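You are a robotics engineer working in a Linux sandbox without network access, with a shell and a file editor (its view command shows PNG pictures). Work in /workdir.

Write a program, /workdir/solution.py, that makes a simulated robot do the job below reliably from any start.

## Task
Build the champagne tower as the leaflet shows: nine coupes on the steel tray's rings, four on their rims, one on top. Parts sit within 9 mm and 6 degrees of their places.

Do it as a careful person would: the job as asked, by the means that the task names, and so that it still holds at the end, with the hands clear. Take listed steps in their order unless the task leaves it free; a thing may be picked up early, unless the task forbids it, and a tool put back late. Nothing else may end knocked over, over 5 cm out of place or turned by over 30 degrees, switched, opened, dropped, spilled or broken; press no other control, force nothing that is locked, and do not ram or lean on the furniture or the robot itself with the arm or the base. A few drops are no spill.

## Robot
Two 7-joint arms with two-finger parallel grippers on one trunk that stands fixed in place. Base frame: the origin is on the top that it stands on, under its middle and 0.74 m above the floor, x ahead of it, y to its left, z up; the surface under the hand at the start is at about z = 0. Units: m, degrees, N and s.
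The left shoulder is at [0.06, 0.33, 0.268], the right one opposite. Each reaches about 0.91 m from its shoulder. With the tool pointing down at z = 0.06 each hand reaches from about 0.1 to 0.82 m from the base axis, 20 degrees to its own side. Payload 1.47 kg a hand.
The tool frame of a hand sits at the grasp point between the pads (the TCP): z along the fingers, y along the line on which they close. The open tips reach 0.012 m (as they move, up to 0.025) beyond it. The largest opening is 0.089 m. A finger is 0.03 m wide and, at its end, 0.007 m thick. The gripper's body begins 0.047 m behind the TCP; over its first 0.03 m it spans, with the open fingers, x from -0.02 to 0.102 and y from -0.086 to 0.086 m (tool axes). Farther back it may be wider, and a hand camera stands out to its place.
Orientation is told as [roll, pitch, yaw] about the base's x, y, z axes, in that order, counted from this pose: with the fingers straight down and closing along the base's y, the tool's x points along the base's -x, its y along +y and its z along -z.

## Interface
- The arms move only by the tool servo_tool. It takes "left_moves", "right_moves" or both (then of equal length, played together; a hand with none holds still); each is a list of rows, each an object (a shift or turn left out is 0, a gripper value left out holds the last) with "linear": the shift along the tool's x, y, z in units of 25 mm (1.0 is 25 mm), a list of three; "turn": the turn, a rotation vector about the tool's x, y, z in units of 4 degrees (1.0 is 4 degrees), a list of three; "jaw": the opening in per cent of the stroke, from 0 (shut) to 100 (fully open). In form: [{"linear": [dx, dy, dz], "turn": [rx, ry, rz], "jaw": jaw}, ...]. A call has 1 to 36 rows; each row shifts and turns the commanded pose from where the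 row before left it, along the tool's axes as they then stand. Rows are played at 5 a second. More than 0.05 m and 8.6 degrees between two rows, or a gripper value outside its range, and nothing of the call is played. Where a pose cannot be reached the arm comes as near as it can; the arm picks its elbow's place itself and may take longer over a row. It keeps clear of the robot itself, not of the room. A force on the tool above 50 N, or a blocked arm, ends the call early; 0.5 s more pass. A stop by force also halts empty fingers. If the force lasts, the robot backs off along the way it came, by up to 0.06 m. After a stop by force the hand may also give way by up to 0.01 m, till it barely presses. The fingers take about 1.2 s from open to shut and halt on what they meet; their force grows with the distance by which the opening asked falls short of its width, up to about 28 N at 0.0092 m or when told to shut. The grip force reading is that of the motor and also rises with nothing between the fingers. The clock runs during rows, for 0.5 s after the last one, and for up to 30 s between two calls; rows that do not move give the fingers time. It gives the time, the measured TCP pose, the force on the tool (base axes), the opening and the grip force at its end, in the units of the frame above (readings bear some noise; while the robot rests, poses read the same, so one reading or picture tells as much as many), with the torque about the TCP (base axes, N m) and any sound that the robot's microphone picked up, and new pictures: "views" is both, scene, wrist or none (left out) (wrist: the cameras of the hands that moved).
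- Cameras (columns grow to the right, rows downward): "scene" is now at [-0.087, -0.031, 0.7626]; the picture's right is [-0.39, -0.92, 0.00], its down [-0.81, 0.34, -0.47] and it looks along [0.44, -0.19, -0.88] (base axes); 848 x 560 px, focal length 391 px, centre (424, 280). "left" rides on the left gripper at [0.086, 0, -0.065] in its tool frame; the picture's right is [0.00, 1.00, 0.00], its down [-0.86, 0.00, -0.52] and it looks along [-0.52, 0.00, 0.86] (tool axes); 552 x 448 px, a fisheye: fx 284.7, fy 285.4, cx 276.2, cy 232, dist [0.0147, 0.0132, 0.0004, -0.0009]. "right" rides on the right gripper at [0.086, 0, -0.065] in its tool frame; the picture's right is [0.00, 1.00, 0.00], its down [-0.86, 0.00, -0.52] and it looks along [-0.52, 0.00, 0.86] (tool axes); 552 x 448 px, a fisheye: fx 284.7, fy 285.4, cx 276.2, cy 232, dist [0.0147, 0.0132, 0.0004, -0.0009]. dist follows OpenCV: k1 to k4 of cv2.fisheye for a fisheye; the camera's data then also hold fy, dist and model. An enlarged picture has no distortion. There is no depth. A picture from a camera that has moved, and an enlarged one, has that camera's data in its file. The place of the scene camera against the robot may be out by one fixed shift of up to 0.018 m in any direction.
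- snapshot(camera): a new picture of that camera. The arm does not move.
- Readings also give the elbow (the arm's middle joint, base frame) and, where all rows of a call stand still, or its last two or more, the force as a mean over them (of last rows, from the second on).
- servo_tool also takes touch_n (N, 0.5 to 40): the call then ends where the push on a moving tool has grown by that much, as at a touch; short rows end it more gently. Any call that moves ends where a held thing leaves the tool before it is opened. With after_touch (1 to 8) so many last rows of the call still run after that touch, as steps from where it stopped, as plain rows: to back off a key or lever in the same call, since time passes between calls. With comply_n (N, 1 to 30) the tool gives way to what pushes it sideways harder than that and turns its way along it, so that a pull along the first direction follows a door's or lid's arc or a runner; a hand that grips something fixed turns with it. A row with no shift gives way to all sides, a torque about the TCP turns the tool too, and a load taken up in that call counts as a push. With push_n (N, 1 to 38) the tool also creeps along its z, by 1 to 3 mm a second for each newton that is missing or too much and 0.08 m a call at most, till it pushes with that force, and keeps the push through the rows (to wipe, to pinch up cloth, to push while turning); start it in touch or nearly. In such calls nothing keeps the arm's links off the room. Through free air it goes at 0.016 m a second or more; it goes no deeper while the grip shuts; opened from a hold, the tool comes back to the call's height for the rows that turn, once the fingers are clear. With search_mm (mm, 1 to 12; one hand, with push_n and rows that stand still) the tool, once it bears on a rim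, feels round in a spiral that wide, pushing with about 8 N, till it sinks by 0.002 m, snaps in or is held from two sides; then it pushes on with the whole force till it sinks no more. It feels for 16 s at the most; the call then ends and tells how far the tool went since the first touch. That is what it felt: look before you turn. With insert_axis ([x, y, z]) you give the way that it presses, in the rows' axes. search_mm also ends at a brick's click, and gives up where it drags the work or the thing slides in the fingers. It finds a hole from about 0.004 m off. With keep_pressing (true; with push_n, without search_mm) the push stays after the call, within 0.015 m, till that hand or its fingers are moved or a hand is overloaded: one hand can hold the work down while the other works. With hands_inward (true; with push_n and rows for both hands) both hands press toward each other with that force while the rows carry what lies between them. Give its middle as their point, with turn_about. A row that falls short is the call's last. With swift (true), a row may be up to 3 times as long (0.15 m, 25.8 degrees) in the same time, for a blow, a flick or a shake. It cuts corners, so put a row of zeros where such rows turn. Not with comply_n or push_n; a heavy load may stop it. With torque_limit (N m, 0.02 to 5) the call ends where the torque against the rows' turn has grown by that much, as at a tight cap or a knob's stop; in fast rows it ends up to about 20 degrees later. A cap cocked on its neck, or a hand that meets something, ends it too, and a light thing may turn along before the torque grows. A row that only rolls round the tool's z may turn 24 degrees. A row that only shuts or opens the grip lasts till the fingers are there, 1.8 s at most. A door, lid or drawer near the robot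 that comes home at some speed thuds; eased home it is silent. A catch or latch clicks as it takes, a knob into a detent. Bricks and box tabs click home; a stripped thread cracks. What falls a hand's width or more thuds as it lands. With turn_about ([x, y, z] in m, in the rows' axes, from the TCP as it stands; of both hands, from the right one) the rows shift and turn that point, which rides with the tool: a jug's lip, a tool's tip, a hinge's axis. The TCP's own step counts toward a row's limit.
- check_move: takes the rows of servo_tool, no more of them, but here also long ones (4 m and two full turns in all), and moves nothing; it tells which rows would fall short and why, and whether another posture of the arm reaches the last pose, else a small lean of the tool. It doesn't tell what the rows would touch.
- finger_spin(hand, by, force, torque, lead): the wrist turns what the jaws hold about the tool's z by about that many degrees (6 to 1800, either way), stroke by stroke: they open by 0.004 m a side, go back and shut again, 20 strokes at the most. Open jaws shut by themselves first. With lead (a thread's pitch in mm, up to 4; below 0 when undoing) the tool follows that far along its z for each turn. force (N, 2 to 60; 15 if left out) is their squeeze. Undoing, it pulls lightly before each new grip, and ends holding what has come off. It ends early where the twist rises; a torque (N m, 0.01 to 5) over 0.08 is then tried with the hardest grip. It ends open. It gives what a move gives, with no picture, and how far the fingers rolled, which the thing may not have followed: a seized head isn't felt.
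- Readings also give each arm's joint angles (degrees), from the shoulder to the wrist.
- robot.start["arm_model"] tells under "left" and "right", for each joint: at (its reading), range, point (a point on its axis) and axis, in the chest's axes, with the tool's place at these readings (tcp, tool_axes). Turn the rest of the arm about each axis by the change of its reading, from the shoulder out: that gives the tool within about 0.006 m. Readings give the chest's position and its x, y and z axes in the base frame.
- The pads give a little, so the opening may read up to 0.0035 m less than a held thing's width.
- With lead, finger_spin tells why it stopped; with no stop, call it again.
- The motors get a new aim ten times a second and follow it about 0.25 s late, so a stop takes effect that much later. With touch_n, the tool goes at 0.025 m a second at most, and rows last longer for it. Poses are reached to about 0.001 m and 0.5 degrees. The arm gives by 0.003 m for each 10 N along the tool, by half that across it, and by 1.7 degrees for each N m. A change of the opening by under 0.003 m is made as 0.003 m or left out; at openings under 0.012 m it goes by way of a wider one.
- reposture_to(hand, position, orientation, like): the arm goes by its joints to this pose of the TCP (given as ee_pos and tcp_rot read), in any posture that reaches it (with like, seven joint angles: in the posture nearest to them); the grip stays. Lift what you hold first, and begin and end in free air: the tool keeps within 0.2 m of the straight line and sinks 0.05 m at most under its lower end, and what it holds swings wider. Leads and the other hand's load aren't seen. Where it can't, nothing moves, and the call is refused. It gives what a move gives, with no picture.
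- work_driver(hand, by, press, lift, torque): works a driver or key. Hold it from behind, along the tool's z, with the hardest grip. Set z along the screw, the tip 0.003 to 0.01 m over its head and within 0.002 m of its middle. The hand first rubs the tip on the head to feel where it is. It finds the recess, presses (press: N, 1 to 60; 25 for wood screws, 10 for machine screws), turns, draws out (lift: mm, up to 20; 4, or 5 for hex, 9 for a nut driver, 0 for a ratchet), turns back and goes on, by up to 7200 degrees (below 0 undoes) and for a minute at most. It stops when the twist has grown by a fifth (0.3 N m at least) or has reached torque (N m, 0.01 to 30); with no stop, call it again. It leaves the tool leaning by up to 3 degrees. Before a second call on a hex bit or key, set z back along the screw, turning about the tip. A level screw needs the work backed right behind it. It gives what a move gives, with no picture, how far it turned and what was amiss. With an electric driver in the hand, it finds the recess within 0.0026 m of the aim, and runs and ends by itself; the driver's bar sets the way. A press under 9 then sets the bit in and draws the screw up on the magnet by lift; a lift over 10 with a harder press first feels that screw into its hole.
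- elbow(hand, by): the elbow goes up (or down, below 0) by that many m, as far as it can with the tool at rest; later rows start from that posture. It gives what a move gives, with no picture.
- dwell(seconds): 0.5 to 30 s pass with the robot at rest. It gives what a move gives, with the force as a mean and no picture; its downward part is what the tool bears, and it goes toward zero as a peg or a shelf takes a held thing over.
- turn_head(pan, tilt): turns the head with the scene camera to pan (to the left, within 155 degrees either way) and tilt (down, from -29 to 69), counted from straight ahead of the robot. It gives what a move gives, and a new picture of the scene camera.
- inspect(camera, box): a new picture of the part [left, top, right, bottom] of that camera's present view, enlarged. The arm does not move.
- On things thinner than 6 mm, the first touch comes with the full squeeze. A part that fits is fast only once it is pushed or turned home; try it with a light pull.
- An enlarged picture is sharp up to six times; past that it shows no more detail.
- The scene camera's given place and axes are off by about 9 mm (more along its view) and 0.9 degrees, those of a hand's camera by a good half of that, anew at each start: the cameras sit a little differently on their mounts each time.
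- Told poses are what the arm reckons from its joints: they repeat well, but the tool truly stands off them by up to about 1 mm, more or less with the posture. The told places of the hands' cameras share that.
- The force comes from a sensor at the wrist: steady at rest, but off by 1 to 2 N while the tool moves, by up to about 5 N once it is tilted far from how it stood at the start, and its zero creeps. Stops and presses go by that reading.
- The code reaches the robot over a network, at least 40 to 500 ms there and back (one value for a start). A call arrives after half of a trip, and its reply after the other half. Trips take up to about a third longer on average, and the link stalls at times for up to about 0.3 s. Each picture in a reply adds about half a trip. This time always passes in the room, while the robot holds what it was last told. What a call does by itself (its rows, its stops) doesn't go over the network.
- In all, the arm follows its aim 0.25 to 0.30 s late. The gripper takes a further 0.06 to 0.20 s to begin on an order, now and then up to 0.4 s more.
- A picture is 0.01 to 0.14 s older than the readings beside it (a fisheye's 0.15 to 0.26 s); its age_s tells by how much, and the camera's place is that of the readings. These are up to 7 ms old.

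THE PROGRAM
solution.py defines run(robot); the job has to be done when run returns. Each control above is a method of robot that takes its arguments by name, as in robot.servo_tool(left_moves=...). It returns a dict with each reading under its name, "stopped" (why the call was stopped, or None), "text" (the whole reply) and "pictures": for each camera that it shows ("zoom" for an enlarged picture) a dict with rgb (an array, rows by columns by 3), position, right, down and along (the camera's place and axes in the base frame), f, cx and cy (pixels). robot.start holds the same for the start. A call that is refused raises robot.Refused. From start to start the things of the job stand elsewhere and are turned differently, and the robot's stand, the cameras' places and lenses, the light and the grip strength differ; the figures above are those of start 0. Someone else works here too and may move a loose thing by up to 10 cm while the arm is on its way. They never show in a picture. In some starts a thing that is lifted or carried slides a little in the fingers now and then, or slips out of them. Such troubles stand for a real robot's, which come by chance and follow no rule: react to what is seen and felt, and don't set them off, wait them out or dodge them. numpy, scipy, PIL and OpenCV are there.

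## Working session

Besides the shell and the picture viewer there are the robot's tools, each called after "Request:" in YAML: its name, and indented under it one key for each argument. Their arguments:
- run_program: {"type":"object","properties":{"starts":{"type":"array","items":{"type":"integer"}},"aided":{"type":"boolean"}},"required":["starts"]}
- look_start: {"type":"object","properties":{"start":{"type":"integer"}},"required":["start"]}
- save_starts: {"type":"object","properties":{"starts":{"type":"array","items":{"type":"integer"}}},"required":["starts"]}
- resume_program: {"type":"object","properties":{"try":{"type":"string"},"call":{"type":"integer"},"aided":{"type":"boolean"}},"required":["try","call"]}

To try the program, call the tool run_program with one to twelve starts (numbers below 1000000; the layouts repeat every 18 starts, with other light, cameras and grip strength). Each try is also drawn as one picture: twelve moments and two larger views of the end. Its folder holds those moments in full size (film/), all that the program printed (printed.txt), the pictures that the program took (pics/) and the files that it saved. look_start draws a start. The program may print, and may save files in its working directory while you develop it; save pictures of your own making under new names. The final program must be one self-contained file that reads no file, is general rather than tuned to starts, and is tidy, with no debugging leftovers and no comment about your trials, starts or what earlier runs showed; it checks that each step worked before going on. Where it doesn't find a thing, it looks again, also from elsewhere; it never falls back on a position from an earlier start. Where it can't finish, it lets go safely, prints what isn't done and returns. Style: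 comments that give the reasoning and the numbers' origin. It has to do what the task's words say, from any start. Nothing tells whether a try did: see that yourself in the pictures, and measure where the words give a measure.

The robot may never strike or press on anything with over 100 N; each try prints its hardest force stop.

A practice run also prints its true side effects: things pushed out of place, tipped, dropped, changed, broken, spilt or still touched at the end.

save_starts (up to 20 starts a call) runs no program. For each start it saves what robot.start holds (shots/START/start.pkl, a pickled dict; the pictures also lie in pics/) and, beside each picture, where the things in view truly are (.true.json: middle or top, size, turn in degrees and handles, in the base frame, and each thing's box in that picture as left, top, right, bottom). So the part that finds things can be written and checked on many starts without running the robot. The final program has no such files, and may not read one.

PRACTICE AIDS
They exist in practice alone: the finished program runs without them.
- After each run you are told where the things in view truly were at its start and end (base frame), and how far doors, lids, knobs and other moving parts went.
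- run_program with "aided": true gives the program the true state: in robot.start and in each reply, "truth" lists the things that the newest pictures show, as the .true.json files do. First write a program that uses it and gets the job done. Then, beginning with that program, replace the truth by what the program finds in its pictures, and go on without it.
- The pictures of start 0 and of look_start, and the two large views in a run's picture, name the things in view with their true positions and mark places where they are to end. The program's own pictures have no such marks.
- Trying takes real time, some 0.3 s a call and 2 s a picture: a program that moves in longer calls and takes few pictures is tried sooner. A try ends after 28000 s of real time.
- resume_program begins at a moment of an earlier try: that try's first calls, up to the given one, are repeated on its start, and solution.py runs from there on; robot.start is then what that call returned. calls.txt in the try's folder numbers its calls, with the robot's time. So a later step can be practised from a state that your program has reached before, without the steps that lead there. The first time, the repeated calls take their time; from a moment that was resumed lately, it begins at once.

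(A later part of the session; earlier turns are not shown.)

Request:
run_program:
  starts: [19,20,22,23,25,26,27,28,30,31,34,35]
  aided: true

```text
start 19: the program ran to its end; ended at 615 s after 186 calls; force stops 0; side effects: none; picture: runs/010_start19/film.png
truly, at the start (base frame, m): square steel tray middle [0.335, -0.3, 0.007], turned 90.0 degrees; gold-rimmed coupe middle [0.332, 0.257, 0.055], turned 178.0 degrees; gold-rimmed coupe middle [0.176, 0.124, 0.055], turned -21.0 degrees; gold-rimmed coupe middle [0.319, 0.081, 0.055], turned -153.0 degrees; gold-rimmed coupe middle [0.448, 0.064, 0.055], turned 95.0 degrees; gold-rimmed coupe middle [0.093, -0.167, 0.055], turned -115.0 degrees; gold-rimmed coupe middle [0.257, -0.068, 0.055], turned -28.0 degrees; gold-rimmed coupe middle [0.431, -0.064, 0.055], turned 1.0 degrees; gold-rimmed coupe middle [0.378, -0.857, 0.055], turned 69.0 degrees; gold-rimmed coupe middle [0.207, -0.676, 0.055], turned 51.0 degrees; gold-rimmed coupe middle [0.33, -0.655, 0.055], turned 89.0 degrees; gold-rimmed coupe middle [0.467, -0.692, 0.055], turned 131.0 degrees; gold-rimmed coupe middle [0.21, -0.529, 0.055], turned 164.0 degrees; gold-rimmed coupe middle [0.335, -0.532, 0.055], turned -149.0 degrees; gold-rimmed coupe middle [0.443, -0.529, 0.055], turned -94.0 degrees; leaflet middle [0.021, -0.669, 0.133], turned 92.0 degrees
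truly, at the end (base frame, m): square steel tray middle [0.335, -0.3, 0.007], turned 90.0 degrees; gold-rimmed coupe middle [0.336, -0.208, 0.059], turned -109.0 degrees; gold-rimmed coupe middle [0.427, -0.208, 0.059], turned 96.0 degrees; gold-rimmed coupe middle [0.381, -0.344, 0.17], turned 133.0 degrees; gold-rimmed coupe middle [0.29, -0.345, 0.17], turned -66.0 degrees; gold-rimmed coupe middle [0.243, -0.208, 0.059], turned -86.0 degrees; gold-rimmed coupe middle [0.335, -0.299, 0.059], turned -28.0 degrees; gold-rimmed coupe middle [0.427, -0.392, 0.059], turned -44.0 degrees; gold-rimmed coupe middle [0.335, -0.298, 0.281], turned 21.0 degrees; gold-rimmed coupe middle [0.289, -0.253, 0.17], turned 84.0 degrees; gold-rimmed coupe middle [0.427, -0.3, 0.059], turned -165.0 degrees; gold-rimmed coupe middle [0.382, -0.253, 0.17], turned 147.0 degrees; gold-rimmed coupe middle [0.335, -0.392, 0.059], turned -152.0 degrees; gold-rimmed coupe middle [0.244, -0.299, 0.059], turned -45.0 degrees; gold-rimmed coupe middle [0.243, -0.392, 0.059], turned -33.0 degrees; leaflet middle [0.021, -0.669, 0.133], turned 92.0 degrees
The tower stands.

start 20: the program ran to its end; ended at 646 s after 191 calls; force stops 0; side effects: none; picture: runs/010_start20/film.png
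truly, at the start (base frame, m): square steel tray middle [0.335, -0.3, 0.007], turned 90.0 degrees; gold-rimmed coupe middle [0.34, 0.247, 0.055], turned 3.0 degrees; gold-rimmed coupe middle [0.198, 0.092, 0.055], turned 140.0 degrees; gold-rimmed coupe middle [0.331, 0.052, 0.055], turned -166.0 degrees; gold-rimmed coupe middle [0.466, 0.168, 0.055], turned 132.0 degrees; gold-rimmed coupe middle [0.095, -0.127, 0.055], turned -87.0 degrees; gold-rimmed coupe middle [0.271, -0.069, 0.055], turned -29.0 degrees; gold-rimmed coupe middle [0.5, -0.005, 0.055], turned -75.0 degrees; gold-rimmed coupe middle [0.371, -0.843, 0.055], turned 94.0 degrees; gold-rimmed coupe middle [0.204, -0.657, 0.055], turned 81.0 degrees; gold-rimmed coupe middle [0.353, -0.648, 0.055], turned 89.0 degrees; gold-rimmed coupe middle [0.506, -0.668, 0.055], turned -11.0 degrees; gold-rimmed coupe middle [0.182, -0.543, 0.055], turned -176.0 degrees; gold-rimmed coupe middle [0.335, -0.532, 0.055], turned -149.0 degrees; gold-rimmed coupe middle [0.453, -0.532, 0.055], turned -112.0 degrees; leaflet middle [0.017, -0.634, 0.133], turned 91.0 degrees
truly, at the end (base frame, m): square steel tray middle [0.335, -0.3, 0.007], turned 90.0 degrees; gold-rimmed coupe middle [0.335, -0.208, 0.059], turned 79.0 degrees; gold-rimmed coupe middle [0.381, -0.253, 0.17], turned 79.0 degrees; gold-rimmed coupe middle [0.29, -0.345, 0.17], turned 75.0 degrees; gold-rimmed coupe middle [0.242, -0.209, 0.059], turned 132.0 degrees; gold-rimmed coupe middle [0.426, -0.209, 0.059], turned -27.0 degrees; gold-rimmed coupe middle [0.243, -0.393, 0.059], turned -117.0 degrees; gold-rimmed coupe middle [0.427, -0.391, 0.059], turned -150.0 degrees; gold-rimmed coupe middle [0.335, -0.299, 0.281], turned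 48.0 degrees; gold-rimmed coupe middle [0.289, -0.253, 0.17], turned 112.0 degrees; gold-rimmed coupe middle [0.428, -0.299, 0.059], turned -152.0 degrees; gold-rimmed coupe middle [0.38, -0.345, 0.17], turned -42.0 degrees; gold-rimmed coupe middle [0.336, -0.3, 0.059], turned -115.0 degrees; gold-rimmed coupe middle [0.335, -0.392, 0.059], turned -59.0 degrees; gold-rimmed coupe middle [0.243, -0.3, 0.059], turned -25.0 degrees; leaflet middle [0.017, -0.634, 0.133], turned 91.0 degrees
The tower stands.

start 22: the program ran to its end; ended at 668 s after 206 calls; force stops 0; side effects: none; picture: runs/010_start22/film.png
truly, at the start (base frame, m): square steel tray middle [0.335, -0.3, 0.007], turned 90.0 degrees; gold-rimmed coupe middle [0.168, 0.224, 0.055], turned -48.0 degrees; gold-rimmed coupe middle [0.169, 0.069, 0.055], turned 123.0 degrees; gold-rimmed coupe middle [0.332, 0.077, 0.055], turned -150.0 degrees; gold-rimmed coupe middle [0.47, 0.108, 0.055], turned 96.0 degrees; gold-rimmed coupe middle [0.185, -0.057, 0.055], turned -84.0 degrees; gold-rimmed coupe middle [0.332, -0.068, 0.055], turned -52.0 degrees; gold-rimmed coupe middle [0.455, -0.073, 0.055], turned -2.0 degrees; gold-rimmed coupe middle [0.241, -0.811, 0.055], turned 73.0 degrees; gold-rimmed coupe middle [0.321, -0.649, 0.055], turned 95.0 degrees; gold-rimmed coupe middle [0.437, -0.831, 0.055], turned -61.0 degrees; gold-rimmed coupe middle [0.473, -0.647, 0.055], turned -90.0 degrees; gold-rimmed coupe middle [0.208, -0.566, 0.055], turned 180.0 degrees; gold-rimmed coupe middle [0.335, -0.532, 0.055], turned -149.0 degrees; gold-rimmed coupe middle [0.48, -0.53, 0.055], turned 10.0 degrees; leaflet middle [0.028, -0.694, 0.133], turned 88.0 degrees
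truly, at the end (base frame, m): square steel tray middle [0.335, -0.3, 0.007], turned 90.0 degrees; gold-rimmed coupe middle [0.337, -0.207, 0.059], turned 39.0 degrees; gold-rimmed coupe middle [0.427, -0.207, 0.059], turned -118.0 degrees; gold-rimmed coupe middle [0.381, -0.345, 0.17], turned 111.0 degrees; gold-rimmed coupe middle [0.244, -0.208, 0.059], turned 110.0 degrees; gold-rimmed coupe middle [0.428, -0.393, 0.059], turned 154.0 degrees; gold-rimmed coupe middle [0.335, -0.299, 0.059], turned -36.0 degrees; gold-rimmed coupe middle [0.244, -0.392, 0.059], turned 0.0 degrees; gold-rimmed coupe middle [0.382, -0.253, 0.17], turned 149.0 degrees; gold-rimmed coupe middle [0.29, -0.251, 0.17], turned -133.0 degrees; gold-rimmed coupe middle [0.334, -0.298, 0.281], turned -106.0 degrees; gold-rimmed coupe middle [0.288, -0.343, 0.17], turned -124.0 degrees; gold-rimmed coupe middle [0.427, -0.3, 0.059], turned -120.0 degrees; gold-rimmed coupe middle [0.336, -0.392, 0.059], turned -59.0 degrees; gold-rimmed coupe middle [0.244, -0.3, 0.059], turned 116.0 degrees; leaflet middle [0.028, -0.694, 0.133], turned 88.0 degrees
Setback: a coupe is no longer where it was seen
The tower stands.

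start 23: the program ran to its end; ended at 665 s after 207 calls; force stops 0; side effects: none; picture: runs/010_start23/film.png
truly, at the start (base frame, m): square steel tray middle [0.335, -0.3, 0.007], turned 90.0 degrees; gold-rimmed coupe middle [0.311, 0.225, 0.055], turned 138.0 degrees; gold-rimmed coupe middle [0.141, 0.157, 0.055], turned 2.0 degrees; gold-rimmed coupe middle [0.338, 0.062, 0.055], turned -166.0 degrees; gold-rimmed coupe middle [0.455, 0.091, 0.055], turned -116.0 degrees; gold-rimmed coupe middle [0.2, -0.048, 0.055], turned 151.0 degrees; gold-rimmed coupe middle [0.335, -0.068, 0.055], turned -48.0 degrees; gold-rimmed coupe middle [0.465, -0.061, 0.055], turned -14.0 degrees; gold-rimmed coupe middle [0.323, -0.809, 0.055], turned 113.0 degrees; gold-rimmed coupe middle [0.217, -0.65, 0.055], turned 63.0 degrees; gold-rimmed coupe middle [0.335, -0.65, 0.055], turned 100.0 degrees; gold-rimmed coupe middle [0.453, -0.65, 0.055], turned 137.0 degrees; gold-rimmed coupe middle [0.217, -0.532, 0.055], turned 174.0 degrees; gold-rimmed coupe middle [0.335, -0.532, 0.055], turned -149.0 degrees; gold-rimmed coupe middle [0.453, -0.532, 0.055], turned -112.0 degrees; leaflet middle [-0.001, -0.633, 0.133], turned 103.0 degrees
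truly, at the end (base frame, m): square steel tray middle [0.335, -0.3, 0.007], turned 90.0 degrees; gold-rimmed coupe middle [0.333, -0.209, 0.059], turned -148.0 degrees; gold-rimmed coupe middle [0.242, -0.21, 0.059], turned 109.0 degrees; gold-rimmed coupe middle [0.382, -0.346, 0.17], turned 120.0 degrees; gold-rimmed coupe middle [0.381, -0.255, 0.17], turned 150.0 degrees; gold-rimmed coupe middle [0.427, -0.302, 0.059], turned 123.0 degrees; gold-rimmed coupe middle [0.336, -0.3, 0.059], turned -35.0 degrees; gold-rimmed coupe middle [0.428, -0.393, 0.059], turned -60.0 degrees; gold-rimmed coupe middle [0.337, -0.3, 0.281], turned -84.0 degrees; gold-rimmed coupe middle [0.427, -0.208, 0.059], turned 136.0 degrees; gold-rimmed coupe middle [0.289, -0.346, 0.17], turned 82.0 degrees; gold-rimmed coupe middle [0.29, -0.255, 0.17], turned -105.0 degrees; gold-rimmed coupe middle [0.336, -0.393, 0.059], turned -139.0 degrees; gold-rimmed coupe middle [0.243, -0.393, 0.059], turned 167.0 degrees; gold-rimmed coupe middle [0.245, -0.301, 0.059], turned -5.0 degrees; leaflet middle [-0.001, -0.633, 0.133], turned 103.0 degrees
Setback: the right arm has too little room for this move
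The tower stands.

start 25: the program ran to its end; ended at 650 s after 196 calls; force stops 0; side effects: none; picture: runs/010_start25/film.png
truly, at the start (base frame, m): square steel tray middle [0.335, -0.3, 0.007], turned 90.0 degrees; gold-rimmed coupe middle [0.434, 0.231, 0.055], turned -123.0 degrees; gold-rimmed coupe middle [0.168, 0.046, 0.055], turned -172.0 degrees; gold-rimmed coupe middle [0.226, 0.197, 0.055], turned -114.0 degrees; gold-rimmed coupe middle [0.368, 0.096, 0.055], turned -68.0 degrees; gold-rimmed coupe middle [0.15, -0.067, 0.055], turned -85.0 degrees; gold-rimmed coupe middle [0.334, -0.055, 0.055], turned -42.0 degrees; gold-rimmed coupe middle [0.453, -0.048, 0.055], turned -8.0 degrees; gold-rimmed coupe middle [0.349, -0.825, 0.055], turned 76.0 degrees; gold-rimmed coupe middle [0.203, -0.847, 0.055], turned -105.0 degrees; gold-rimmed coupe middle [0.32, -0.693, 0.055], turned 84.0 degrees; gold-rimmed coupe middle [0.45, -0.693, 0.055], turned -119.0 degrees; gold-rimmed coupe middle [0.197, -0.533, 0.055], turned 179.0 degrees; gold-rimmed coupe middle [0.321, -0.546, 0.055], turned -141.0 degrees; gold-rimmed coupe middle [0.453, -0.532, 0.055], turned -112.0 degrees; leaflet middle [-0.008, -0.68, 0.133], turned 99.0 degrees
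truly, at the end (base frame, m): square steel tray middle [0.335, -0.3, 0.007], turned 90.0 degrees; gold-rimmed coupe middle [0.243, -0.208, 0.059], turned -125.0 degrees; gold-rimmed coupe middle [0.335, -0.208, 0.059], turned -66.0 degrees; gold-rimmed coupe middle [0.383, -0.345, 0.17], turned -115.0 degrees; gold-rimmed coupe middle [0.288, -0.253, 0.17], turned -174.0 degrees; gold-rimmed coupe middle [0.244, -0.3, 0.059], turned -148.0 degrees; gold-rimmed coupe middle [0.335, -0.3, 0.059], turned -147.0 degrees; gold-rimmed coupe middle [0.427, -0.3, 0.059], turned -39.0 degrees; gold-rimmed coupe middle [0.38, -0.253, 0.17], turned 93.0 degrees; gold-rimmed coupe middle [0.335, -0.299, 0.281], turned -104.0 degrees; gold-rimmed coupe middle [0.427, -0.207, 0.059], turned 162.0 degrees; gold-rimmed coupe middle [0.291, -0.345, 0.17], turned -163.0 degrees; gold-rimmed coupe middle [0.335, -0.391, 0.059], turned -120.0 degrees; gold-rimmed coupe middle [0.427, -0.392, 0.059], turned -111.0 degrees; gold-rimmed coupe middle [0.243, -0.392, 0.059], turned -55.0 degrees; leaflet middle [-0.008, -0.68, 0.133], turned 99.0 degrees
The tower stands.

start 26: the program ran to its end; ended at 691 s after 190 calls; force stops 0; side effects: none; picture: runs/010_start26/film.png
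truly, at the start (base frame, m): square steel tray middle [0.335, -0.3, 0.007], turned 90.0 degrees; gold-rimmed coupe middle [0.249, 0.198, 0.055], turned 124.0 degrees; gold-rimmed coupe middle [0.165, 0.073, 0.055], turned 178.0 degrees; gold-rimmed coupe middle [0.31, 0.059, 0.055], turned -147.0 degrees; gold-rimmed coupe middle [0.442, 0.069, 0.055], turned 180.0 degrees; gold-rimmed coupe middle [0.134, -0.083, 0.055], turned -92.0 degrees; gold-rimmed coupe middle [0.335, -0.068, 0.055], turned -48.0 degrees; gold-rimmed coupe middle [0.486, -0.061, 0.055], turned -167.0 degrees; gold-rimmed coupe middle [0.265, -0.828, 0.055], turned 49.0 degrees; gold-rimmed coupe middle [0.217, -0.65, 0.055], turned 63.0 degrees; gold-rimmed coupe middle [0.335, -0.65, 0.055], turned 100.0 degrees; gold-rimmed coupe middle [0.455, -0.727, 0.055], turned 95.0 degrees; gold-rimmed coupe middle [0.202, -0.529, 0.055], turned 175.0 degrees; gold-rimmed coupe middle [0.335, -0.532, 0.055], turned -149.0 degrees; gold-rimmed coupe middle [0.471, -0.542, 0.055], turned 151.0 degrees; leaflet middle [-0.013, -0.677, 0.133], turned 105.0 degrees
truly, at the end (base frame, m): square steel tray middle [0.335, -0.3, 0.007], turned 90.0 degrees; gold-rimmed coupe middle [0.381, -0.255, 0.17], turned 172.0 degrees; gold-rimmed coupe middle [0.244, -0.208, 0.059], turned -77.0 degrees; gold-rimmed coupe middle [0.289, -0.345, 0.17], turned 92.0 degrees; gold-rimmed coupe middle [0.29, -0.254, 0.17], turned -105.0 degrees; gold-rimmed coupe middle [0.243, -0.299, 0.059], turned -153.0 degrees; gold-rimmed coupe middle [0.336, -0.391, 0.059], turned -35.0 degrees; gold-rimmed coupe middle [0.335, -0.208, 0.059], turned 147.0 degrees; gold-rimmed coupe middle [0.336, -0.3, 0.281], turned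 -148.0 degrees; gold-rimmed coupe middle [0.427, -0.208, 0.059], turned 153.0 degrees; gold-rimmed coupe middle [0.427, -0.3, 0.059], turned 161.0 degrees; gold-rimmed coupe middle [0.381, -0.346, 0.17], turned 65.0 degrees; gold-rimmed coupe middle [0.244, -0.392, 0.059], turned 160.0 degrees; gold-rimmed coupe middle [0.336, -0.299, 0.059], turned -45.0 degrees; gold-rimmed coupe middle [0.428, -0.393, 0.059], turned 165.0 degrees; leaflet middle [-0.013, -0.677, 0.133], turned 105.0 degrees
The tower stands.

start 27: the program ran to its end; ended at 649 s after 201 calls; force stops 0; side effects: none; picture: runs/010_start27/film.png
truly, at the start (base frame, m): square steel tray middle [0.335, -0.3, 0.007], turned 90.0 degrees; gold-rimmed coupe middle [0.427, 0.226, 0.055], turned -147.0 degrees; gold-rimmed coupe middle [0.207, 0.043, 0.055], turned -175.0 degrees; gold-rimmed coupe middle [0.329, 0.007, 0.055], turned 173.0 degrees; gold-rimmed coupe middle [0.471, 0.09, 0.055], turned -115.0 degrees; gold-rimmed coupe middle [0.161, -0.076, 0.055], turned -85.0 degrees; gold-rimmed coupe middle [0.15, 0.211, 0.055], turned 150.0 degrees; gold-rimmed coupe middle [0.465, -0.037, 0.055], turned -3.0 degrees; gold-rimmed coupe middle [0.253, -0.787, 0.055], turned -24.0 degrees; gold-rimmed coupe middle [0.213, -0.655, 0.055], turned 64.0 degrees; gold-rimmed coupe middle [0.341, -0.65, 0.055], turned 90.0 degrees; gold-rimmed coupe middle [0.477, -0.73, 0.055], turned -109.0 degrees; gold-rimmed coupe middle [0.214, -0.525, 0.055], turned -171.0 degrees; gold-rimmed coupe middle [0.335, -0.532, 0.055], turned -149.0 degrees; gold-rimmed coupe middle [0.451, -0.537, 0.055], turned -104.0 degrees; leaflet middle [0.009, -0.665, 0.133], turned 98.0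 degrees
truly, at the end (base frame, m): square steel tray middle [0.335, -0.3, 0.007], turned 90.0 degrees; gold-rimmed coupe middle [0.242, -0.209, 0.059], turned -145.0 degrees; gold-rimmed coupe middle [0.291, -0.347, 0.17], turned 51.0 degrees; gold-rimmed coupe middle [0.428, -0.299, 0.059], turned -175.0 degrees; gold-rimmed coupe middle [0.427, -0.209, 0.059], turned -86.0 degrees; gold-rimmed coupe middle [0.244, -0.3, 0.059], turned -146.0 degrees; gold-rimmed coupe middle [0.335, -0.209, 0.059], turned -1.0 degrees; gold-rimmed coupe middle [0.428, -0.392, 0.059], turned -47.0 degrees; gold-rimmed coupe middle [0.337, -0.3, 0.281], turned 113.0 degrees; gold-rimmed coupe middle [0.382, -0.347, 0.17], turned 108.0 degrees; gold-rimmed coupe middle [0.291, -0.255, 0.17], turned 105.0 degrees; gold-rimmed coupe middle [0.381, -0.255, 0.17], turned -108.0 degrees; gold-rimmed coupe middle [0.244, -0.392, 0.059], turned -143.0 degrees; gold-rimmed coupe middle [0.336, -0.392, 0.059], turned -61.0 degrees; gold-rimmed coupe middle [0.336, -0.3, 0.059], turned -13.0 degrees; leaflet middle [0.009, -0.665, 0.133], turned 98.0 degrees
The tower stands.

start 28: the program ran to its end; ended at 19 s after 6 calls; force stops 0; side effects: none; picture: runs/010_start28/film.png
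truly, at the start (base frame, m): square steel tray middle [0.335, -0.25, 0.007], turned 90.0 degrees; gold-rimmed coupe middle [0.266, 0.273, 0.055], turned 146.0 degrees; gold-rimmed coupe middle [0.157, 0.129, 0.055], turned -175.0 degrees; gold-rimmed coupe middle [0.305, 0.112, 0.055], turned 179.0 degrees; gold-rimmed coupe middle [0.466, 0.217, 0.055], turned -149.0 degrees; gold-rimmed coupe middle [0.104, -0.043, 0.055], turned -87.0 degrees; gold-rimmed coupe middle [0.236, -0.015, 0.055], turned -60.0 degrees; gold-rimmed coupe middle [0.431, 0.028, 0.055], turned -3.0 degrees; gold-rimmed coupe middle [0.387, -0.767, 0.055], turned 30.0 degrees; gold-rimmed coupe middle [0.197, -0.63, 0.055], turned 77.0 degrees; gold-rimmed coupe middle [0.337, -0.624, 0.055], turned 72.0 degrees; gold-rimmed coupe middle [0.465, -0.617, 0.055], turned -11.0 degrees; gold-rimmed coupe middle [0.198, -0.499, 0.055], turned 172.0 degrees; gold-rimmed coupe middle [0.337, -0.497, 0.055], turned -171.0 degrees; gold-rimmed coupe middle [0.453, -0.482, 0.055], turned -112.0 degrees
truly, at the end (base frame, m): square steel tray middle [0.335, -0.25, 0.007], turned 90.0 degrees; gold-rimmed coupe middle [0.266, 0.273, 0.055], turned 146.0 degrees; gold-rimmed coupe middle [0.157, 0.129, 0.055], turned -175.0 degrees; gold-rimmed coupe middle [0.305, 0.112, 0.055], turned 179.0 degrees; gold-rimmed coupe middle [0.466, 0.217, 0.055], turned -149.0 degrees; gold-rimmed coupe middle [0.104, -0.043, 0.055], turned -87.0 degrees; gold-rimmed coupe middle [0.236, -0.015, 0.055], turned -60.0 degrees; gold-rimmed coupe middle [0.431, 0.028, 0.055], turned -3.0 degrees; gold-rimmed coupe middle [0.387, -0.767, 0.055], turned 30.0 degrees; gold-rimmed coupe middle [0.197, -0.63, 0.055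], turned 77.0 degrees; gold-rimmed coupe middle [0.337, -0.624, 0.055], turned 72.0 degrees; gold-rimmed coupe middle [0.465, -0.617, 0.055], turned -11.0 degrees; gold-rimmed coupe middle [0.198, -0.499, 0.055], turned 172.0 degrees; gold-rimmed coupe middle [0.337, -0.497, 0.055], turned -171.0 degrees; gold-rimmed coupe middle [0.453, -0.482, 0.055], turned -112.0 degrees
Setback: the right arm has no clear way to its side
Setback: the right arm has no clear way to its side
Setback: the right arm has no clear way to its side
Setback: the right arm has no clear way to its side
Setback: the right arm has no clear way to its side
Setback: the right arm has no clear way to its side
Not done: no coupe at (tier, x, y) [(0, -1.0, -1.0), (0, -1.0, 0.0), (0, -1.0, 1.0), (0, 0.0, -1.0), (0, 0.0, 0.0), (0, 0.0, 1.0), (0, 1.0, -1.0), (0, 1.0, 0.0), (0, 1.0, 1.0), (1, -0.5, -0.5), (1, -0.5, 0.5), (1, 0.5, -0.5), (1, 0.5, 0.5), (2, 0.0, 0.0)]

start 30: the program ran to its end; ended at 664 s after 202 calls; force stops 0; side effects: none; picture: runs/010_start30/film.png
truly, at the start (base frame, m): square steel tray middle [0.335, -0.3, 0.007], turned 90.0 degrees; gold-rimmed coupe middle [0.175, 0.23, 0.055], turned -131.0 degrees; gold-rimmed coupe middle [0.158, 0.051, 0.055], turned -161.0 degrees; gold-rimmed coupe middle [0.303, 0.059, 0.055], turned -176.0 degrees; gold-rimmed coupe middle [0.434, 0.081, 0.055], turned -73.0 degrees; gold-rimmed coupe middle [0.109, -0.133, 0.055], turned -96.0 degrees; gold-rimmed coupe middle [0.335, -0.069, 0.055], turned -68.0 degrees; gold-rimmed coupe middle [0.455, -0.072, 0.055], turned -13.0 degrees; gold-rimmed coupe middle [0.276, -0.784, 0.055], turned -116.0 degrees; gold-rimmed coupe middle [0.217, -0.65, 0.055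], turned 63.0 degrees; gold-rimmed coupe middle [0.337, -0.655, 0.055], turned 78.0 degrees; gold-rimmed coupe middle [0.467, -0.564, 0.055], turned -84.0 degrees; gold-rimmed coupe middle [0.213, -0.526, 0.055], turned 179.0 degrees; gold-rimmed coupe middle [0.335, -0.532, 0.055], turned -149.0 degrees; gold-rimmed coupe middle [0.434, -0.818, 0.055], turned 77.0 degrees; leaflet middle [0.01, -0.691, 0.133], turned 96.0 degrees
truly, at the end (base frame, m): square steel tray middle [0.335, -0.3, 0.007], turned 90.0 degrees; gold-rimmed coupe middle [0.426, -0.209, 0.059], turned -40.0 degrees; gold-rimmed coupe middle [0.334, -0.209, 0.059], turned -39.0 degrees; gold-rimmed coupe middle [0.289, -0.253, 0.17], turned 93.0 degrees; gold-rimmed coupe middle [0.38, -0.346, 0.17], turned 170.0 degrees; gold-rimmed coupe middle [0.242, -0.209, 0.059], turned -49.0 degrees; gold-rimmed coupe middle [0.244, -0.3, 0.059], turned -37.0 degrees; gold-rimmed coupe middle [0.244, -0.392, 0.059], turned -14.0 degrees; gold-rimmed coupe middle [0.38, -0.254, 0.17], turned -42.0 degrees; gold-rimmed coupe middle [0.428, -0.3, 0.059], turned 168.0 degrees; gold-rimmed coupe middle [0.29, -0.344, 0.17], turned 61.0 degrees; gold-rimmed coupe middle [0.427, -0.392, 0.059], turned -67.0 degrees; gold-rimmed coupe middle [0.336, -0.392, 0.059], turned -120.0 degrees; gold-rimmed coupe middle [0.337, -0.299, 0.059], turned -46.0 degrees; gold-rimmed coupe middle [0.335, -0.301, 0.281], turned -118.0 degrees; leaflet middle [0.01, -0.691, 0.133], turned 96.0 degrees
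Setback: the right arm has too little room for this move
The tower stands.

start 31: the program ran to its end; ended at 684 s after 194 calls; force stops 0; side effects: none; picture: runs/010_start31/film.png
truly, at the start (base frame, m): square steel tray middle [0.335, -0.3, 0.007], turned 90.0 degrees; gold-rimmed coupe middle [0.33, 0.22, 0.055], turned 155.0 degrees; gold-rimmed coupe middle [0.158, 0.068, 0.055], turned 14.0 degrees; gold-rimmed coupe middle [0.323, 0.043, 0.055], turned 171.0 degrees; gold-rimmed coupe middle [0.458, 0.07, 0.055], turned -88.0 degrees; gold-rimmed coupe middle [0.057, -0.174, 0.055], turned 12.0 degrees; gold-rimmed coupe middle [0.315, -0.079, 0.055], turned -84.0 degrees; gold-rimmed coupe middle [0.463, -0.048, 0.055], turned -19.0 degrees; gold-rimmed coupe middle [0.236, -0.844, 0.055], turned -150.0 degrees; gold-rimmed coupe middle [0.252, -0.692, 0.055], turned -82.0 degrees; gold-rimmed coupe middle [0.382, -0.67, 0.055], turned 167.0 degrees; gold-rimmed coupe middle [0.429, -0.838, 0.055], turned 111.0 degrees; gold-rimmed coupe middle [0.217, -0.532, 0.055], turned 174.0 degrees; gold-rimmed coupe middle [0.335, -0.532, 0.055], turned -149.0 degrees; gold-rimmed coupe middle [0.458, -0.535, 0.055], turned -108.0 degrees; leaflet middle [0.016, -0.625, 0.133], turned 101.0 degrees
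truly, at the end (base frame, m): square steel tray middle [0.335, -0.3, 0.007], turned 90.0 degrees; gold-rimmed coupe middle [0.337, -0.207, 0.059], turned -130.0 degrees; gold-rimmed coupe middle [0.43, -0.207, 0.059], turned 134.0 degrees; gold-rimmed coupe middle [0.427, -0.299, 0.059], turned -177.0 degrees; gold-rimmed coupe middle [0.291, -0.345, 0.17], turned 108.0 degrees; gold-rimmed coupe middle [0.245, -0.207, 0.059], turned 25.0 degrees; gold-rimmed coupe middle [0.244, -0.392, 0.059], turned 157.0 degrees; gold-rimmed coupe middle [0.428, -0.392, 0.059], turned -65.0 degrees; gold-rimmed coupe middle [0.335, -0.299, 0.281], turned -164.0 degrees; gold-rimmed coupe middle [0.381, -0.345, 0.17], turned -38.0 degrees; gold-rimmed coupe middle [0.289, -0.252, 0.17], turned -180.0 degrees; gold-rimmed coupe middle [0.383, -0.253, 0.17], turned 129.0 degrees; gold-rimmed coupe middle [0.336, -0.392, 0.059], turned -140.0 degrees; gold-rimmed coupe middle [0.245, -0.299, 0.059], turned -45.0 degrees; gold-rimmed coupe middle [0.336, -0.299, 0.059], turned -22.0 degrees; leaflet middle [0.016, -0.625, 0.133], turned 101.0 degrees
The tower stands.

start 34: the program ran to its end; ended at 680 s after 194 calls; force stops 0; side effects: none; picture: runs/010_start34/film.png
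truly, at the start (base frame, m): square steel tray middle [0.335, -0.3, 0.007], turned 90.0 degrees; gold-rimmed coupe middle [0.088, 0.089, 0.055], turned 94.0 degrees; gold-rimmed coupe middle [0.197, 0.087, 0.055], turned 177.0 degrees; gold-rimmed coupe middle [0.32, 0.087, 0.055], turned -130.0 degrees; gold-rimmed coupe middle [0.454, 0.057, 0.055], turned -118.0 degrees; gold-rimmed coupe middle [0.079, -0.197, 0.055], turned -121.0 degrees; gold-rimmed coupe middle [0.325, -0.049, 0.055], turned -64.0 degrees; gold-rimmed coupe middle [0.454, -0.068, 0.055], turned 3.0 degrees; gold-rimmed coupe middle [0.33, -0.83, 0.055], turned 139.0 degrees; gold-rimmed coupe middle [0.205, -0.667, 0.055], turned 84.0 degrees; gold-rimmed coupe middle [0.346, -0.658, 0.055], turned 85.0 degrees; gold-rimmed coupe middle [0.499, -0.694, 0.055], turned -137.0 degrees; gold-rimmed coupe middle [0.211, -0.516, 0.055], turned -179.0 degrees; gold-rimmed coupe middle [0.335, -0.532, 0.055], turned -149.0 degrees; gold-rimmed coupe middle [0.493, -0.529, 0.055], turned -4.0 degrees; leaflet middle [0.017, -0.691, 0.133], turned 98.0 degrees
truly, at the end (base frame, m): square steel tray middle [0.335, -0.3, 0.007], turned 90.0 degrees; gold-rimmed coupe middle [0.335, -0.207, 0.059], turned 140.0 degrees; gold-rimmed coupe middle [0.379, -0.344, 0.17], turned 84.0 degrees; gold-rimmed coupe middle [0.286, -0.252, 0.17], turned 139.0 degrees; gold-rimmed coupe middle [0.426, -0.3, 0.059], turned 166.0 degrees; gold-rimmed coupe middle [0.242, -0.207, 0.059], turned -121.0 degrees; gold-rimmed coupe middle [0.428, -0.392, 0.059], turned -125.0 degrees; gold-rimmed coupe middle [0.334, -0.3, 0.059], turned 33.0 degrees; gold-rimmed coupe middle [0.333, -0.298, 0.281], turned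 -41.0 degrees; gold-rimmed coupe middle [0.289, -0.345, 0.17], turned 86.0 degrees; gold-rimmed coupe middle [0.425, -0.209, 0.059], turned 143.0 degrees; gold-rimmed coupe middle [0.378, -0.253, 0.17], turned -137.0 degrees; gold-rimmed coupe middle [0.243, -0.392, 0.059], turned -149.0 degrees; gold-rimmed coupe middle [0.335, -0.392, 0.059], turned -58.0 degrees; gold-rimmed coupe middle [0.242, -0.299, 0.059], turned 87.0 degrees; leaflet middle [0.017, -0.691, 0.133], turned 98.0 degrees
Setback: a coupe is no longer where it was seen
The tower stands.

start 35: the program ran to its end; ended at 726 s after 205 calls; force stops 0; side effects: none; picture: runs/010_start35/film.png
truly, at the start (base frame, m): square steel tray middle [0.335, -0.3, 0.007], turned 90.0 degrees; gold-rimmed coupe middle [0.18, 0.19, 0.055], turned 22.0 degrees; gold-rimmed coupe middle [0.163, 0.052, 0.055], turned 151.0 degrees; gold-rimmed coupe middle [0.313, 0.088, 0.055], turned -163.0 degrees; gold-rimmed coupe middle [0.454, 0.116, 0.055], turned 148.0 degrees; gold-rimmed coupe middle [0.07, -0.156, 0.055], turned 96.0 degrees; gold-rimmed coupe middle [0.311, -0.055, 0.055], turned -63.0 degrees; gold-rimmed coupe middle [0.463, -0.063, 0.055], turned -5.0 degrees; gold-rimmed coupe middle [0.254, -0.825, 0.055], turned 153.0 degrees; gold-rimmed coupe middle [0.21, -0.646, 0.055], turned 74.0 degrees; gold-rimmed coupe middle [0.347, -0.669, 0.055], turned 95.0 degrees; gold-rimmed coupe middle [0.477, -0.723, 0.055], turned -55.0 degrees; gold-rimmed coupe middle [0.207, -0.532, 0.055], turned 177.0 degrees; gold-rimmed coupe middle [0.335, -0.532, 0.055], turned -149.0 degrees; gold-rimmed coupe middle [0.459, -0.544, 0.055], turned -112.0 degrees; leaflet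 middle [0.006, -0.641, 0.133], turned 95.0 degrees
truly, at the end (base frame, m): square steel tray middle [0.335, -0.3, 0.007], turned 90.0 degrees; gold-rimmed coupe middle [0.428, -0.207, 0.059], turned 125.0 degrees; gold-rimmed coupe middle [0.291, -0.251, 0.17], turned 46.0 degrees; gold-rimmed coupe middle [0.384, -0.344, 0.17], turned 124.0 degrees; gold-rimmed coupe middle [0.336, -0.208, 0.059], turned 177.0 degrees; gold-rimmed coupe middle [0.244, -0.208, 0.059], turned 126.0 degrees; gold-rimmed coupe middle [0.336, -0.299, 0.059], turned -51.0 degrees; gold-rimmed coupe middle [0.244, -0.299, 0.059], turned 25.0 degrees; gold-rimmed coupe middle [0.336, -0.301, 0.281], turned -59.0 degrees; gold-rimmed coupe middle [0.429, -0.299, 0.059], turned 76.0 degrees; gold-rimmed coupe middle [0.291, -0.344, 0.17], turned 84.0 degrees; gold-rimmed coupe middle [0.381, -0.251, 0.17], turned -50.0 degrees; gold-rimmed coupe middle [0.339, -0.392, 0.059], turned -136.0 degrees; gold-rimmed coupe middle [0.245, -0.392, 0.059], turned -75.0 degrees; gold-rimmed coupe middle [0.43, -0.392, 0.059], turned -101.0 degrees; leaflet middle [0.006, -0.641, 0.133], turned 95.0 degrees
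Setback: a coupe is no longer where it was seen
The tower stands.
```

```bash
cd /workdir/runs; grep -c "leant" 010*/dbg.txt
```

```text
010_start19/dbg.txt:0
010_start20/dbg.txt:0
010_start22/dbg.txt:0
010_start23/dbg.txt:0
010_start25/dbg.txt:0
010_start26/dbg.txt:0
010_start27/dbg.txt:0
010_start28/dbg.txt:0
010_start30/dbg.txt:0
010_start31/dbg.txt:0
010_start34/dbg.txt:0
010_start35/dbg.txt:0
```

```bash
cd /workdir/runs; cut -c1-220 010_start28/dbg.txt | head -20; for s in 23 30; do grep -B12 -A6 "too little room" 010_start$s/dbg.txt | grep -v "LOOK\|GRIP" | cut -c1-175; done; grep -h "^#1 " 010*/dbg.txt | cut -c1-150
```

```text
#1 2.7 w8 servo r n=5 [0.3453, -0.3668, 0.36] [-0.2, -0.3, 0.1] F [0.0, -0.1, 0.5] gap 0.0192 [58, -53, -36, 125, -29, 100, -152] 
#2 6.7 w18 servo l n=10 [0.4626, -0.008, 0.3596] [0.0, 0.0, 0.0] F [0.0, -0.1, -0.2] gap 0.0192 [24, 11, 18, 83, -3, 87, -138] 
PRINT Setback: the right arm has no clear way to its side
PRINT Setback: the right arm has no clear way to its side
PRINT Setback: the right arm has no clear way to its side
PRINT Setback: the right arm has no clear way to its side
PRINT Setback: the right arm has no clear way to its side
PRINT Setback: the right arm has no clear way to its side
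#3 14.5 w40 servo l n=34 [0.4129, 0.5768, 0.3601] [0.1, 0.0, -145.2] F [-0.3, -0.1, 0.2] gap 0.0192 [-15, -10, -18, 105, -3, 84, 2] 
#4 15.7 w44 repos l n=0 [0.4129, 0.5767, 0.3598] [0.1, 0.0, -145.2] F [0.0, 0.0, -0.2] gap 0.0192 [-23, -9, -10, 105, -2, 84, 1] 
#5 17.3 w49 repos l n=0 [0.4128, 0.5765, 0.36] [0.2, 0.0, -145.2] F [-0.4, 0.1, 0.1] gap 0.0192 [-58, -10, 20, 105, 4, 84, -3] 
#6 18.8 w53 repos l n=0 [0.4129, 0.5765, 0.3604] [0.2, 0.0, -145.3] F [0.1, 0.0, 0.0] gap 0.0192 [-84, -13, 43, 105, 9, 85, -8] 
PRINT Not done: no coupe at (tier, x, y) [(0, -1.0, -1.0), (0, -1.0, 0.0), (0, -1.0, 1.0), (0, 0.0, -1.0), (0, 0.0, 0.0), (0, 0.0, 1.0), (0, 1.0, -1.0), (0, 1.0, 0.0), (0, 1.0, 1.0), (1, -0.5, -0.5), (1, -0.5, 0.5), (1, 
#44 164.1 w560 servo l n=27 [0.4134, 0.5759, 0.36] [0.2, -0.1, -145.2] F [0.2, -0.3, -0.3] gap 0.0192 [-11, -10, -21, 105, -3, 84, 3] 
#45 165.2 w563 repos l n=0 [0.4137, 0.5757, 0.3597] [0.2, -0.1, -145.2] F [0.0, -0.2, -0.3] gap 0.0192 [-19, -9, -14, 105, -2, 84, 2] 
#46 166.6 w567 repos l n=0 [0.4136, 0.5754, 0.3595] [0.2, -0.1, -145.2] F [0.1, -0.2, -0.3] gap 0.0192 [-51, -9, 14, 105, 2, 84, -2] 
#47 168.0 w571 repos l n=0 [0.4134, 0.5754, 0.3597] [0.3, -0.1, -145.2] F [0.4, -0.3, -0.1] gap 0.0192 [-81, -12, 40, 105, 8, 85, -7] 
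PLAN right [ 0.2181 -0.5326  0.    ] (0, -1.0, -1.0) 0.4s (1, 315, 15, True, 1)
#48 169.8 w575 servo r n=4 [0.2154, -0.7527, 0.3623] [0.1, 0.2, 110.4] F [-0.3, 0.3, 0.0] gap 0.0192 [-81, -5, 11, 101, 1, 84, -1] 
#49 170.9 w578 repos r n=0 [0.2153, -0.7526, 0.3623] [0.2, 0.2, 110.4] F [-0.3, 0.6, 0.1] gap 0.0192 [-72, -5, 2, 101, 0, 84, 0] 
#50 174.5 w589 servo r n=15 [0.2466, -0.5612, 0.2599] [-0.2, 0.0, 45.2] F [-0.1, 0.2, -0.1] gap 0.0192 [-71, -38, 16, 143, 10, 73, 74] PIC
#51 177.3 w597 servo r n=9 [0.3426, -0.6808, 0.2591] [0.1, 0.0, 45.0] F [-0.3, 0.7, 0.0] gap 0.0192 [-73, -5, 21, 117, 2, 68, 82] 
#52 179.9 w605 servo r n=10 [0.2469, -0.5608, 0.2608] [0.1, 0.0, 45.0] F [-0.4, 0.3, 0.0] gap 0.0192 [-71, -37, 16, 143, 10, 74, 74] PIC
#53 182.7 w613 servo r n=9 [0.3433, -0.6796, 0.2608] [0.1, 0.0, 45.0] F [-0.6, 0.3, 0.1] gap 0.0192 [-73, -5, 21, 117, 2, 68, 82] 
#54 185.4 w622 servo r n=10 [0.2467, -0.5613, 0.2592] [-0.1, 0.0, 45.0] F [-0.2, 0.1, 0.1] gap 0.0192 [-71, -38, 16, 143, 10, 73, 74] PIC
PRINT Setback: the right arm has too little room for this move
#55 187.5 w630 servo r n=6 [0.2466, -0.5613, 0.2601] [-0.1, 0.0, 45.0] F [-0.3, 0.2, -0.1] gap 0.0192 [-71, -38, 16, 143, 10, 73, 74] PIC
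PLAN right [ 0.2177 -0.532   0.    ] (0, -1.0, 0.0) 3.2s None
PLAN right [ 0.3356 -0.5326  0.    ] (0, -1.0, -1.0) 0.5s (1, 60, 15, False, 0)
#56 196.4 w658 servo r n=21 [0.3552, -0.4978, 0.2608] [-0.2, -0.3, 149.8] F [-0.4, 0.2, 0.2] gap 0.0192 [-42, -27, 10, 137, 5, 70, -4] PIC
#54 193.6 w703 servo l n=3 [0.4257, -0.168, 0.1247] [0.1, -0.4, 179.8] F [0.0, 0.1, -0.2] gap 0.0065 [59, 35, -7, 86, 5, 60, 50] 
#55 194.8 w709 servo l n=3 [0.4258, -0.168, 0.1243] [0.2, -0.3, 179.8] F [0.1, 0.2, 2.0] gap 0.0065 [59, 34, -7, 86, 5, 59, 50] 
#56 198.1 w721 servo l n=11 [0.4251, -0.1687, 0.2624] [-0.3, -0.1, 179.8] F [0.0, 0.0, 0.2] gap 0.0201 [59, 30, -7, 70, 4, 80, 52] PIC
#57 204.5 w738 servo l n=26 [0.41, 0.5762, 0.3617] [-0.1, 0.2, -145.1] F [0.1, -0.2, 0.2] gap 0.0201 [14, -14, -42, 105, -9, 85, 8] 
#58 205.9 w743 repos l n=0 [0.4101, 0.576, 0.3617] [-0.1, 0.3, -145.1] F [0.0, 0.0, 0.2] gap 0.0201 [-18, -10, -16, 106, -3, 84, 2] 
#59 207.3 w747 repos l n=0 [0.4099, 0.5762, 0.3618] [-0.1, 0.3, -145.2] F [0.1, 0.0, 0.2] gap 0.0201 [-47, -10, 11, 106, 2, 84, -2] 
#60 208.8 w750 repos l n=0 [0.4098, 0.5764, 0.3617] [-0.1, 0.3, -145.1] F [0.1, 0.0, 0.2] gap 0.0201 [-78, -13, 37, 105, 8, 84, -7] 
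PLAN right [ 0.2126 -0.5258  0.    ] (0, -1.0, -1.0) 0.3s (1, 330, 15, True, 1)
#61 210.5 w755 servo r n=4 [0.2169, -0.752, 0.3588] [-0.1, -0.3, 110.2] F [0.1, 0.1, -0.1] gap 0.019 [-80, -5, 10, 101, 1, 84, -1] 
#62 211.5 w758 repos r n=0 [0.2169, -0.752, 0.3588] [0.0, -0.3, 110.2] F [-0.2, 0.3, -0.1] gap 0.019 [-70, -5, 0, 101, 0, 84, 0] 
#63 214.8 w768 servo r n=13 [0.2473, -0.5464, 0.2597] [-0.1, -0.2, 60.2] F [-0.2, 0.0, 0.1] gap 0.019 [-66, -40, 14, 145, 9, 74, 62] PIC
PRINT Setback: the right arm has too little room for this move
#64 216.9 w777 servo r n=6 [0.2473, -0.5464, 0.2597] [-0.1, -0.2, 60.2] F [0.0, 0.1, 0.1] gap 0.019 [-66, -40, 14, 145, 9, 74, 62] PIC
PLAN right [ 0.2124 -0.5254  0.    ] (0, -1.0, 0.0) 2.8s None
PLAN right [ 0.456  -0.0727  0.    ] (0, -1.0, -1.0) 0.7s (-1, 300, 300, True, 8)
#65 223.3 w796 servo r n=10 [0.3545, -0.6709, 0.2604] [-0.1, 0.3, 60.2] F [-0.2, 0.3, -0.2] gap 0.019 [-68, -5, 19, 117, 2, 68, 69] 
#66 224.5 w799 repos r n=0 [0.3541, -0.6709, 0.2605] [-0.1, 0.3, 60.2] F [-0.2, 0.1, 0.0] gap 0.019 [-85, -6, 34, 117, 3, 68, 68] 
#1 2.6 w7 servo r n=5 [0.0678, -0.7302, 0.3595] [0.0, 0.0, 0.0] F [0.2, 0.0, 0.0] gap 0.0198 [-79, -15, -8, 111, -2, 84, 93] 
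#1 3.2 w8 servo r n=8 [0.0679, -0.7304, 0.3596] [-0.1, 0.0, 0.0] F [0.0, 0.0, -0.2] gap 0.0195 [-87, -15, -2, 111, 0, 84, 92] 
#1 3.2 w8 servo r n=8 [0.0679, -0.7299, 0.3594] [0.0, 0.1, 0.0] F [0.0, 0.1, 0.3] gap 0.0192 [-88, -15, -1, 111, 0, 84, 91] 
#1 3.4 w9 servo r n=9 [0.0682, -0.7303, 0.3596] [0.1, 0.0, 0.0] F [-0.3, -0.2, -0.2] gap 0.0192 [-88, -15, 0, 111, 0, 84, 91] 
#1 3.2 w9 servo r n=8 [0.0683, -0.73, 0.3595] [0.0, 0.0, 0.0] F [0.0, 0.1, 0.1] gap 0.0196 [-87, -15, -2, 111, 0, 84, 92] 
#1 2.8 w7 servo r n=5 [0.0679, -0.7307, 0.3598] [-0.1, 0.0, 0.0] F [0.0, 0.1, 0.2] gap 0.0196 [-88, -15, -1, 111, 0, 84, 91] 
#1 3.2 w8 servo r n=8 [0.0685, -0.73, 0.3596] [0.0, 0.0, 0.1] F [-0.1, -0.1, -0.2] gap 0.0201 [-87, -15, -1, 111, 0, 84, 91] 
#1 2.7 w8 servo r n=5 [0.3453, -0.3668, 0.36] [-0.2, -0.3, 0.1] F [0.0, -0.1, 0.5] gap 0.0192 [58, -53, -36, 125, -29, 100, -152] 
#1 2.6 w7 servo r n=5 [0.0682, -0.7306, 0.36] [-0.1, 0.0, 0.0] F [-0.2, 0.1, -0.1] gap 0.019 [-79, -15, -8, 111, -2, 84, 93] 
#1 3.5 w9 servo r n=9 [0.0681, -0.73, 0.3599] [0.0, 0.0, 0.0] F [-0.1, -0.2, 0.0] gap 0.0192 [-87, -15, -2, 111, 0, 84, 92] 
#1 3.3 w9 servo r n=8 [0.0688, -0.7303, 0.3596] [0.0, 0.0, 0.0] F [-0.2, -0.2, -0.2] gap 0.0196 [-86, -15, -2, 111, 0, 84, 92] 
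#1 2.8 w7 servo r n=5 [0.0683, -0.7298, 0.3601] [-0.2, -0.1, 0.0] F [0.2, 0.0, -0.1] gap 0.0197 [-88, -15, -1, 111, 0, 84, 91] 
```

View /workdir/runs/010_start28/film.png

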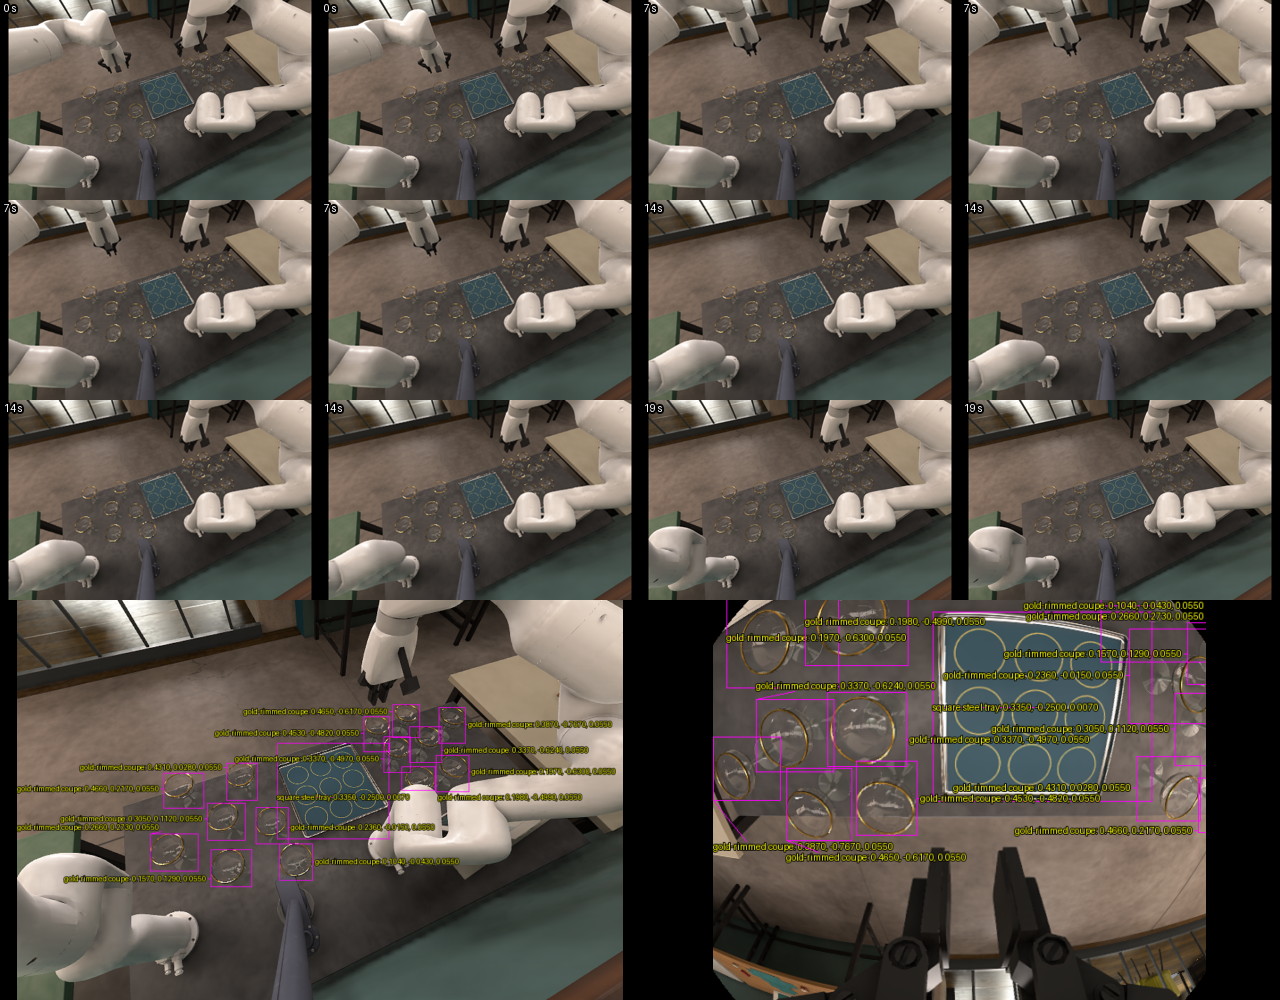

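Request:
save_starts:
  starts: [28,46,64,82,100,118,136,154,33,51,69,87,37,38,39,40,41,42,43,44]

```text
shots/28: start.pkl, pics/000_scene.true.json, pics/000_right.true.json, pics/000_left.true.json
shots/46: start.pkl, pics/000_scene.true.json, pics/000_right.true.json, pics/000_left.true.json
shots/64: start.pkl, pics/000_scene.true.json, pics/000_right.true.json, pics/000_left.true.json
shots/82: start.pkl, pics/000_scene.true.json, pics/000_right.true.json, pics/000_left.true.json
shots/100: start.pkl, pics/000_scene.true.json, pics/000_right.true.json, pics/000_left.true.json
shots/118: start.pkl, pics/000_scene.true.json, pics/000_right.true.json, pics/000_left.true.json
shots/136: start.pkl, pics/000_scene.true.json, pics/000_right.true.json, pics/000_left.true.json
shots/154: start.pkl, pics/000_scene.true.json, pics/000_right.true.json, pics/000_left.true.json
shots/33: start.pkl, pics/000_scene.true.json, pics/000_right.true.json, pics/000_left.true.json
shots/51: start.pkl, pics/000_scene.true.json, pics/000_right.true.json, pics/000_left.true.json
shots/69: start.pkl, pics/000_scene.true.json, pics/000_right.true.json, pics/000_left.true.json
shots/87: start.pkl, pics/000_scene.true.json, pics/000_right.true.json, pics/000_left.true.json
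shots/37: start.pkl, pics/000_scene.true.json, pics/000_right.true.json, pics/000_left.true.json
shots/38: start.pkl, pics/000_scene.true.json, pics/000_right.true.json, pics/000_left.true.json
shots/39: start.pkl, pics/000_scene.true.json, pics/000_right.true.json, pics/000_left.true.json
shots/40: start.pkl, pics/000_scene.true.json, pics/000_right.true.json, pics/000_left.true.json
shots/41: start.pkl, pics/000_scene.true.json, pics/000_right.true.json, pics/000_left.true.json
shots/42: start.pkl, pics/000_scene.true.json, pics/000_right.true.json, pics/000_left.true.json
shots/43: start.pkl, pics/000_scene.true.json, pics/000_right.true.json, pics/000_left.true.json
shots/44: start.pkl, pics/000_scene.true.json, pics/000_right.true.json, pics/000_left.true.json
```

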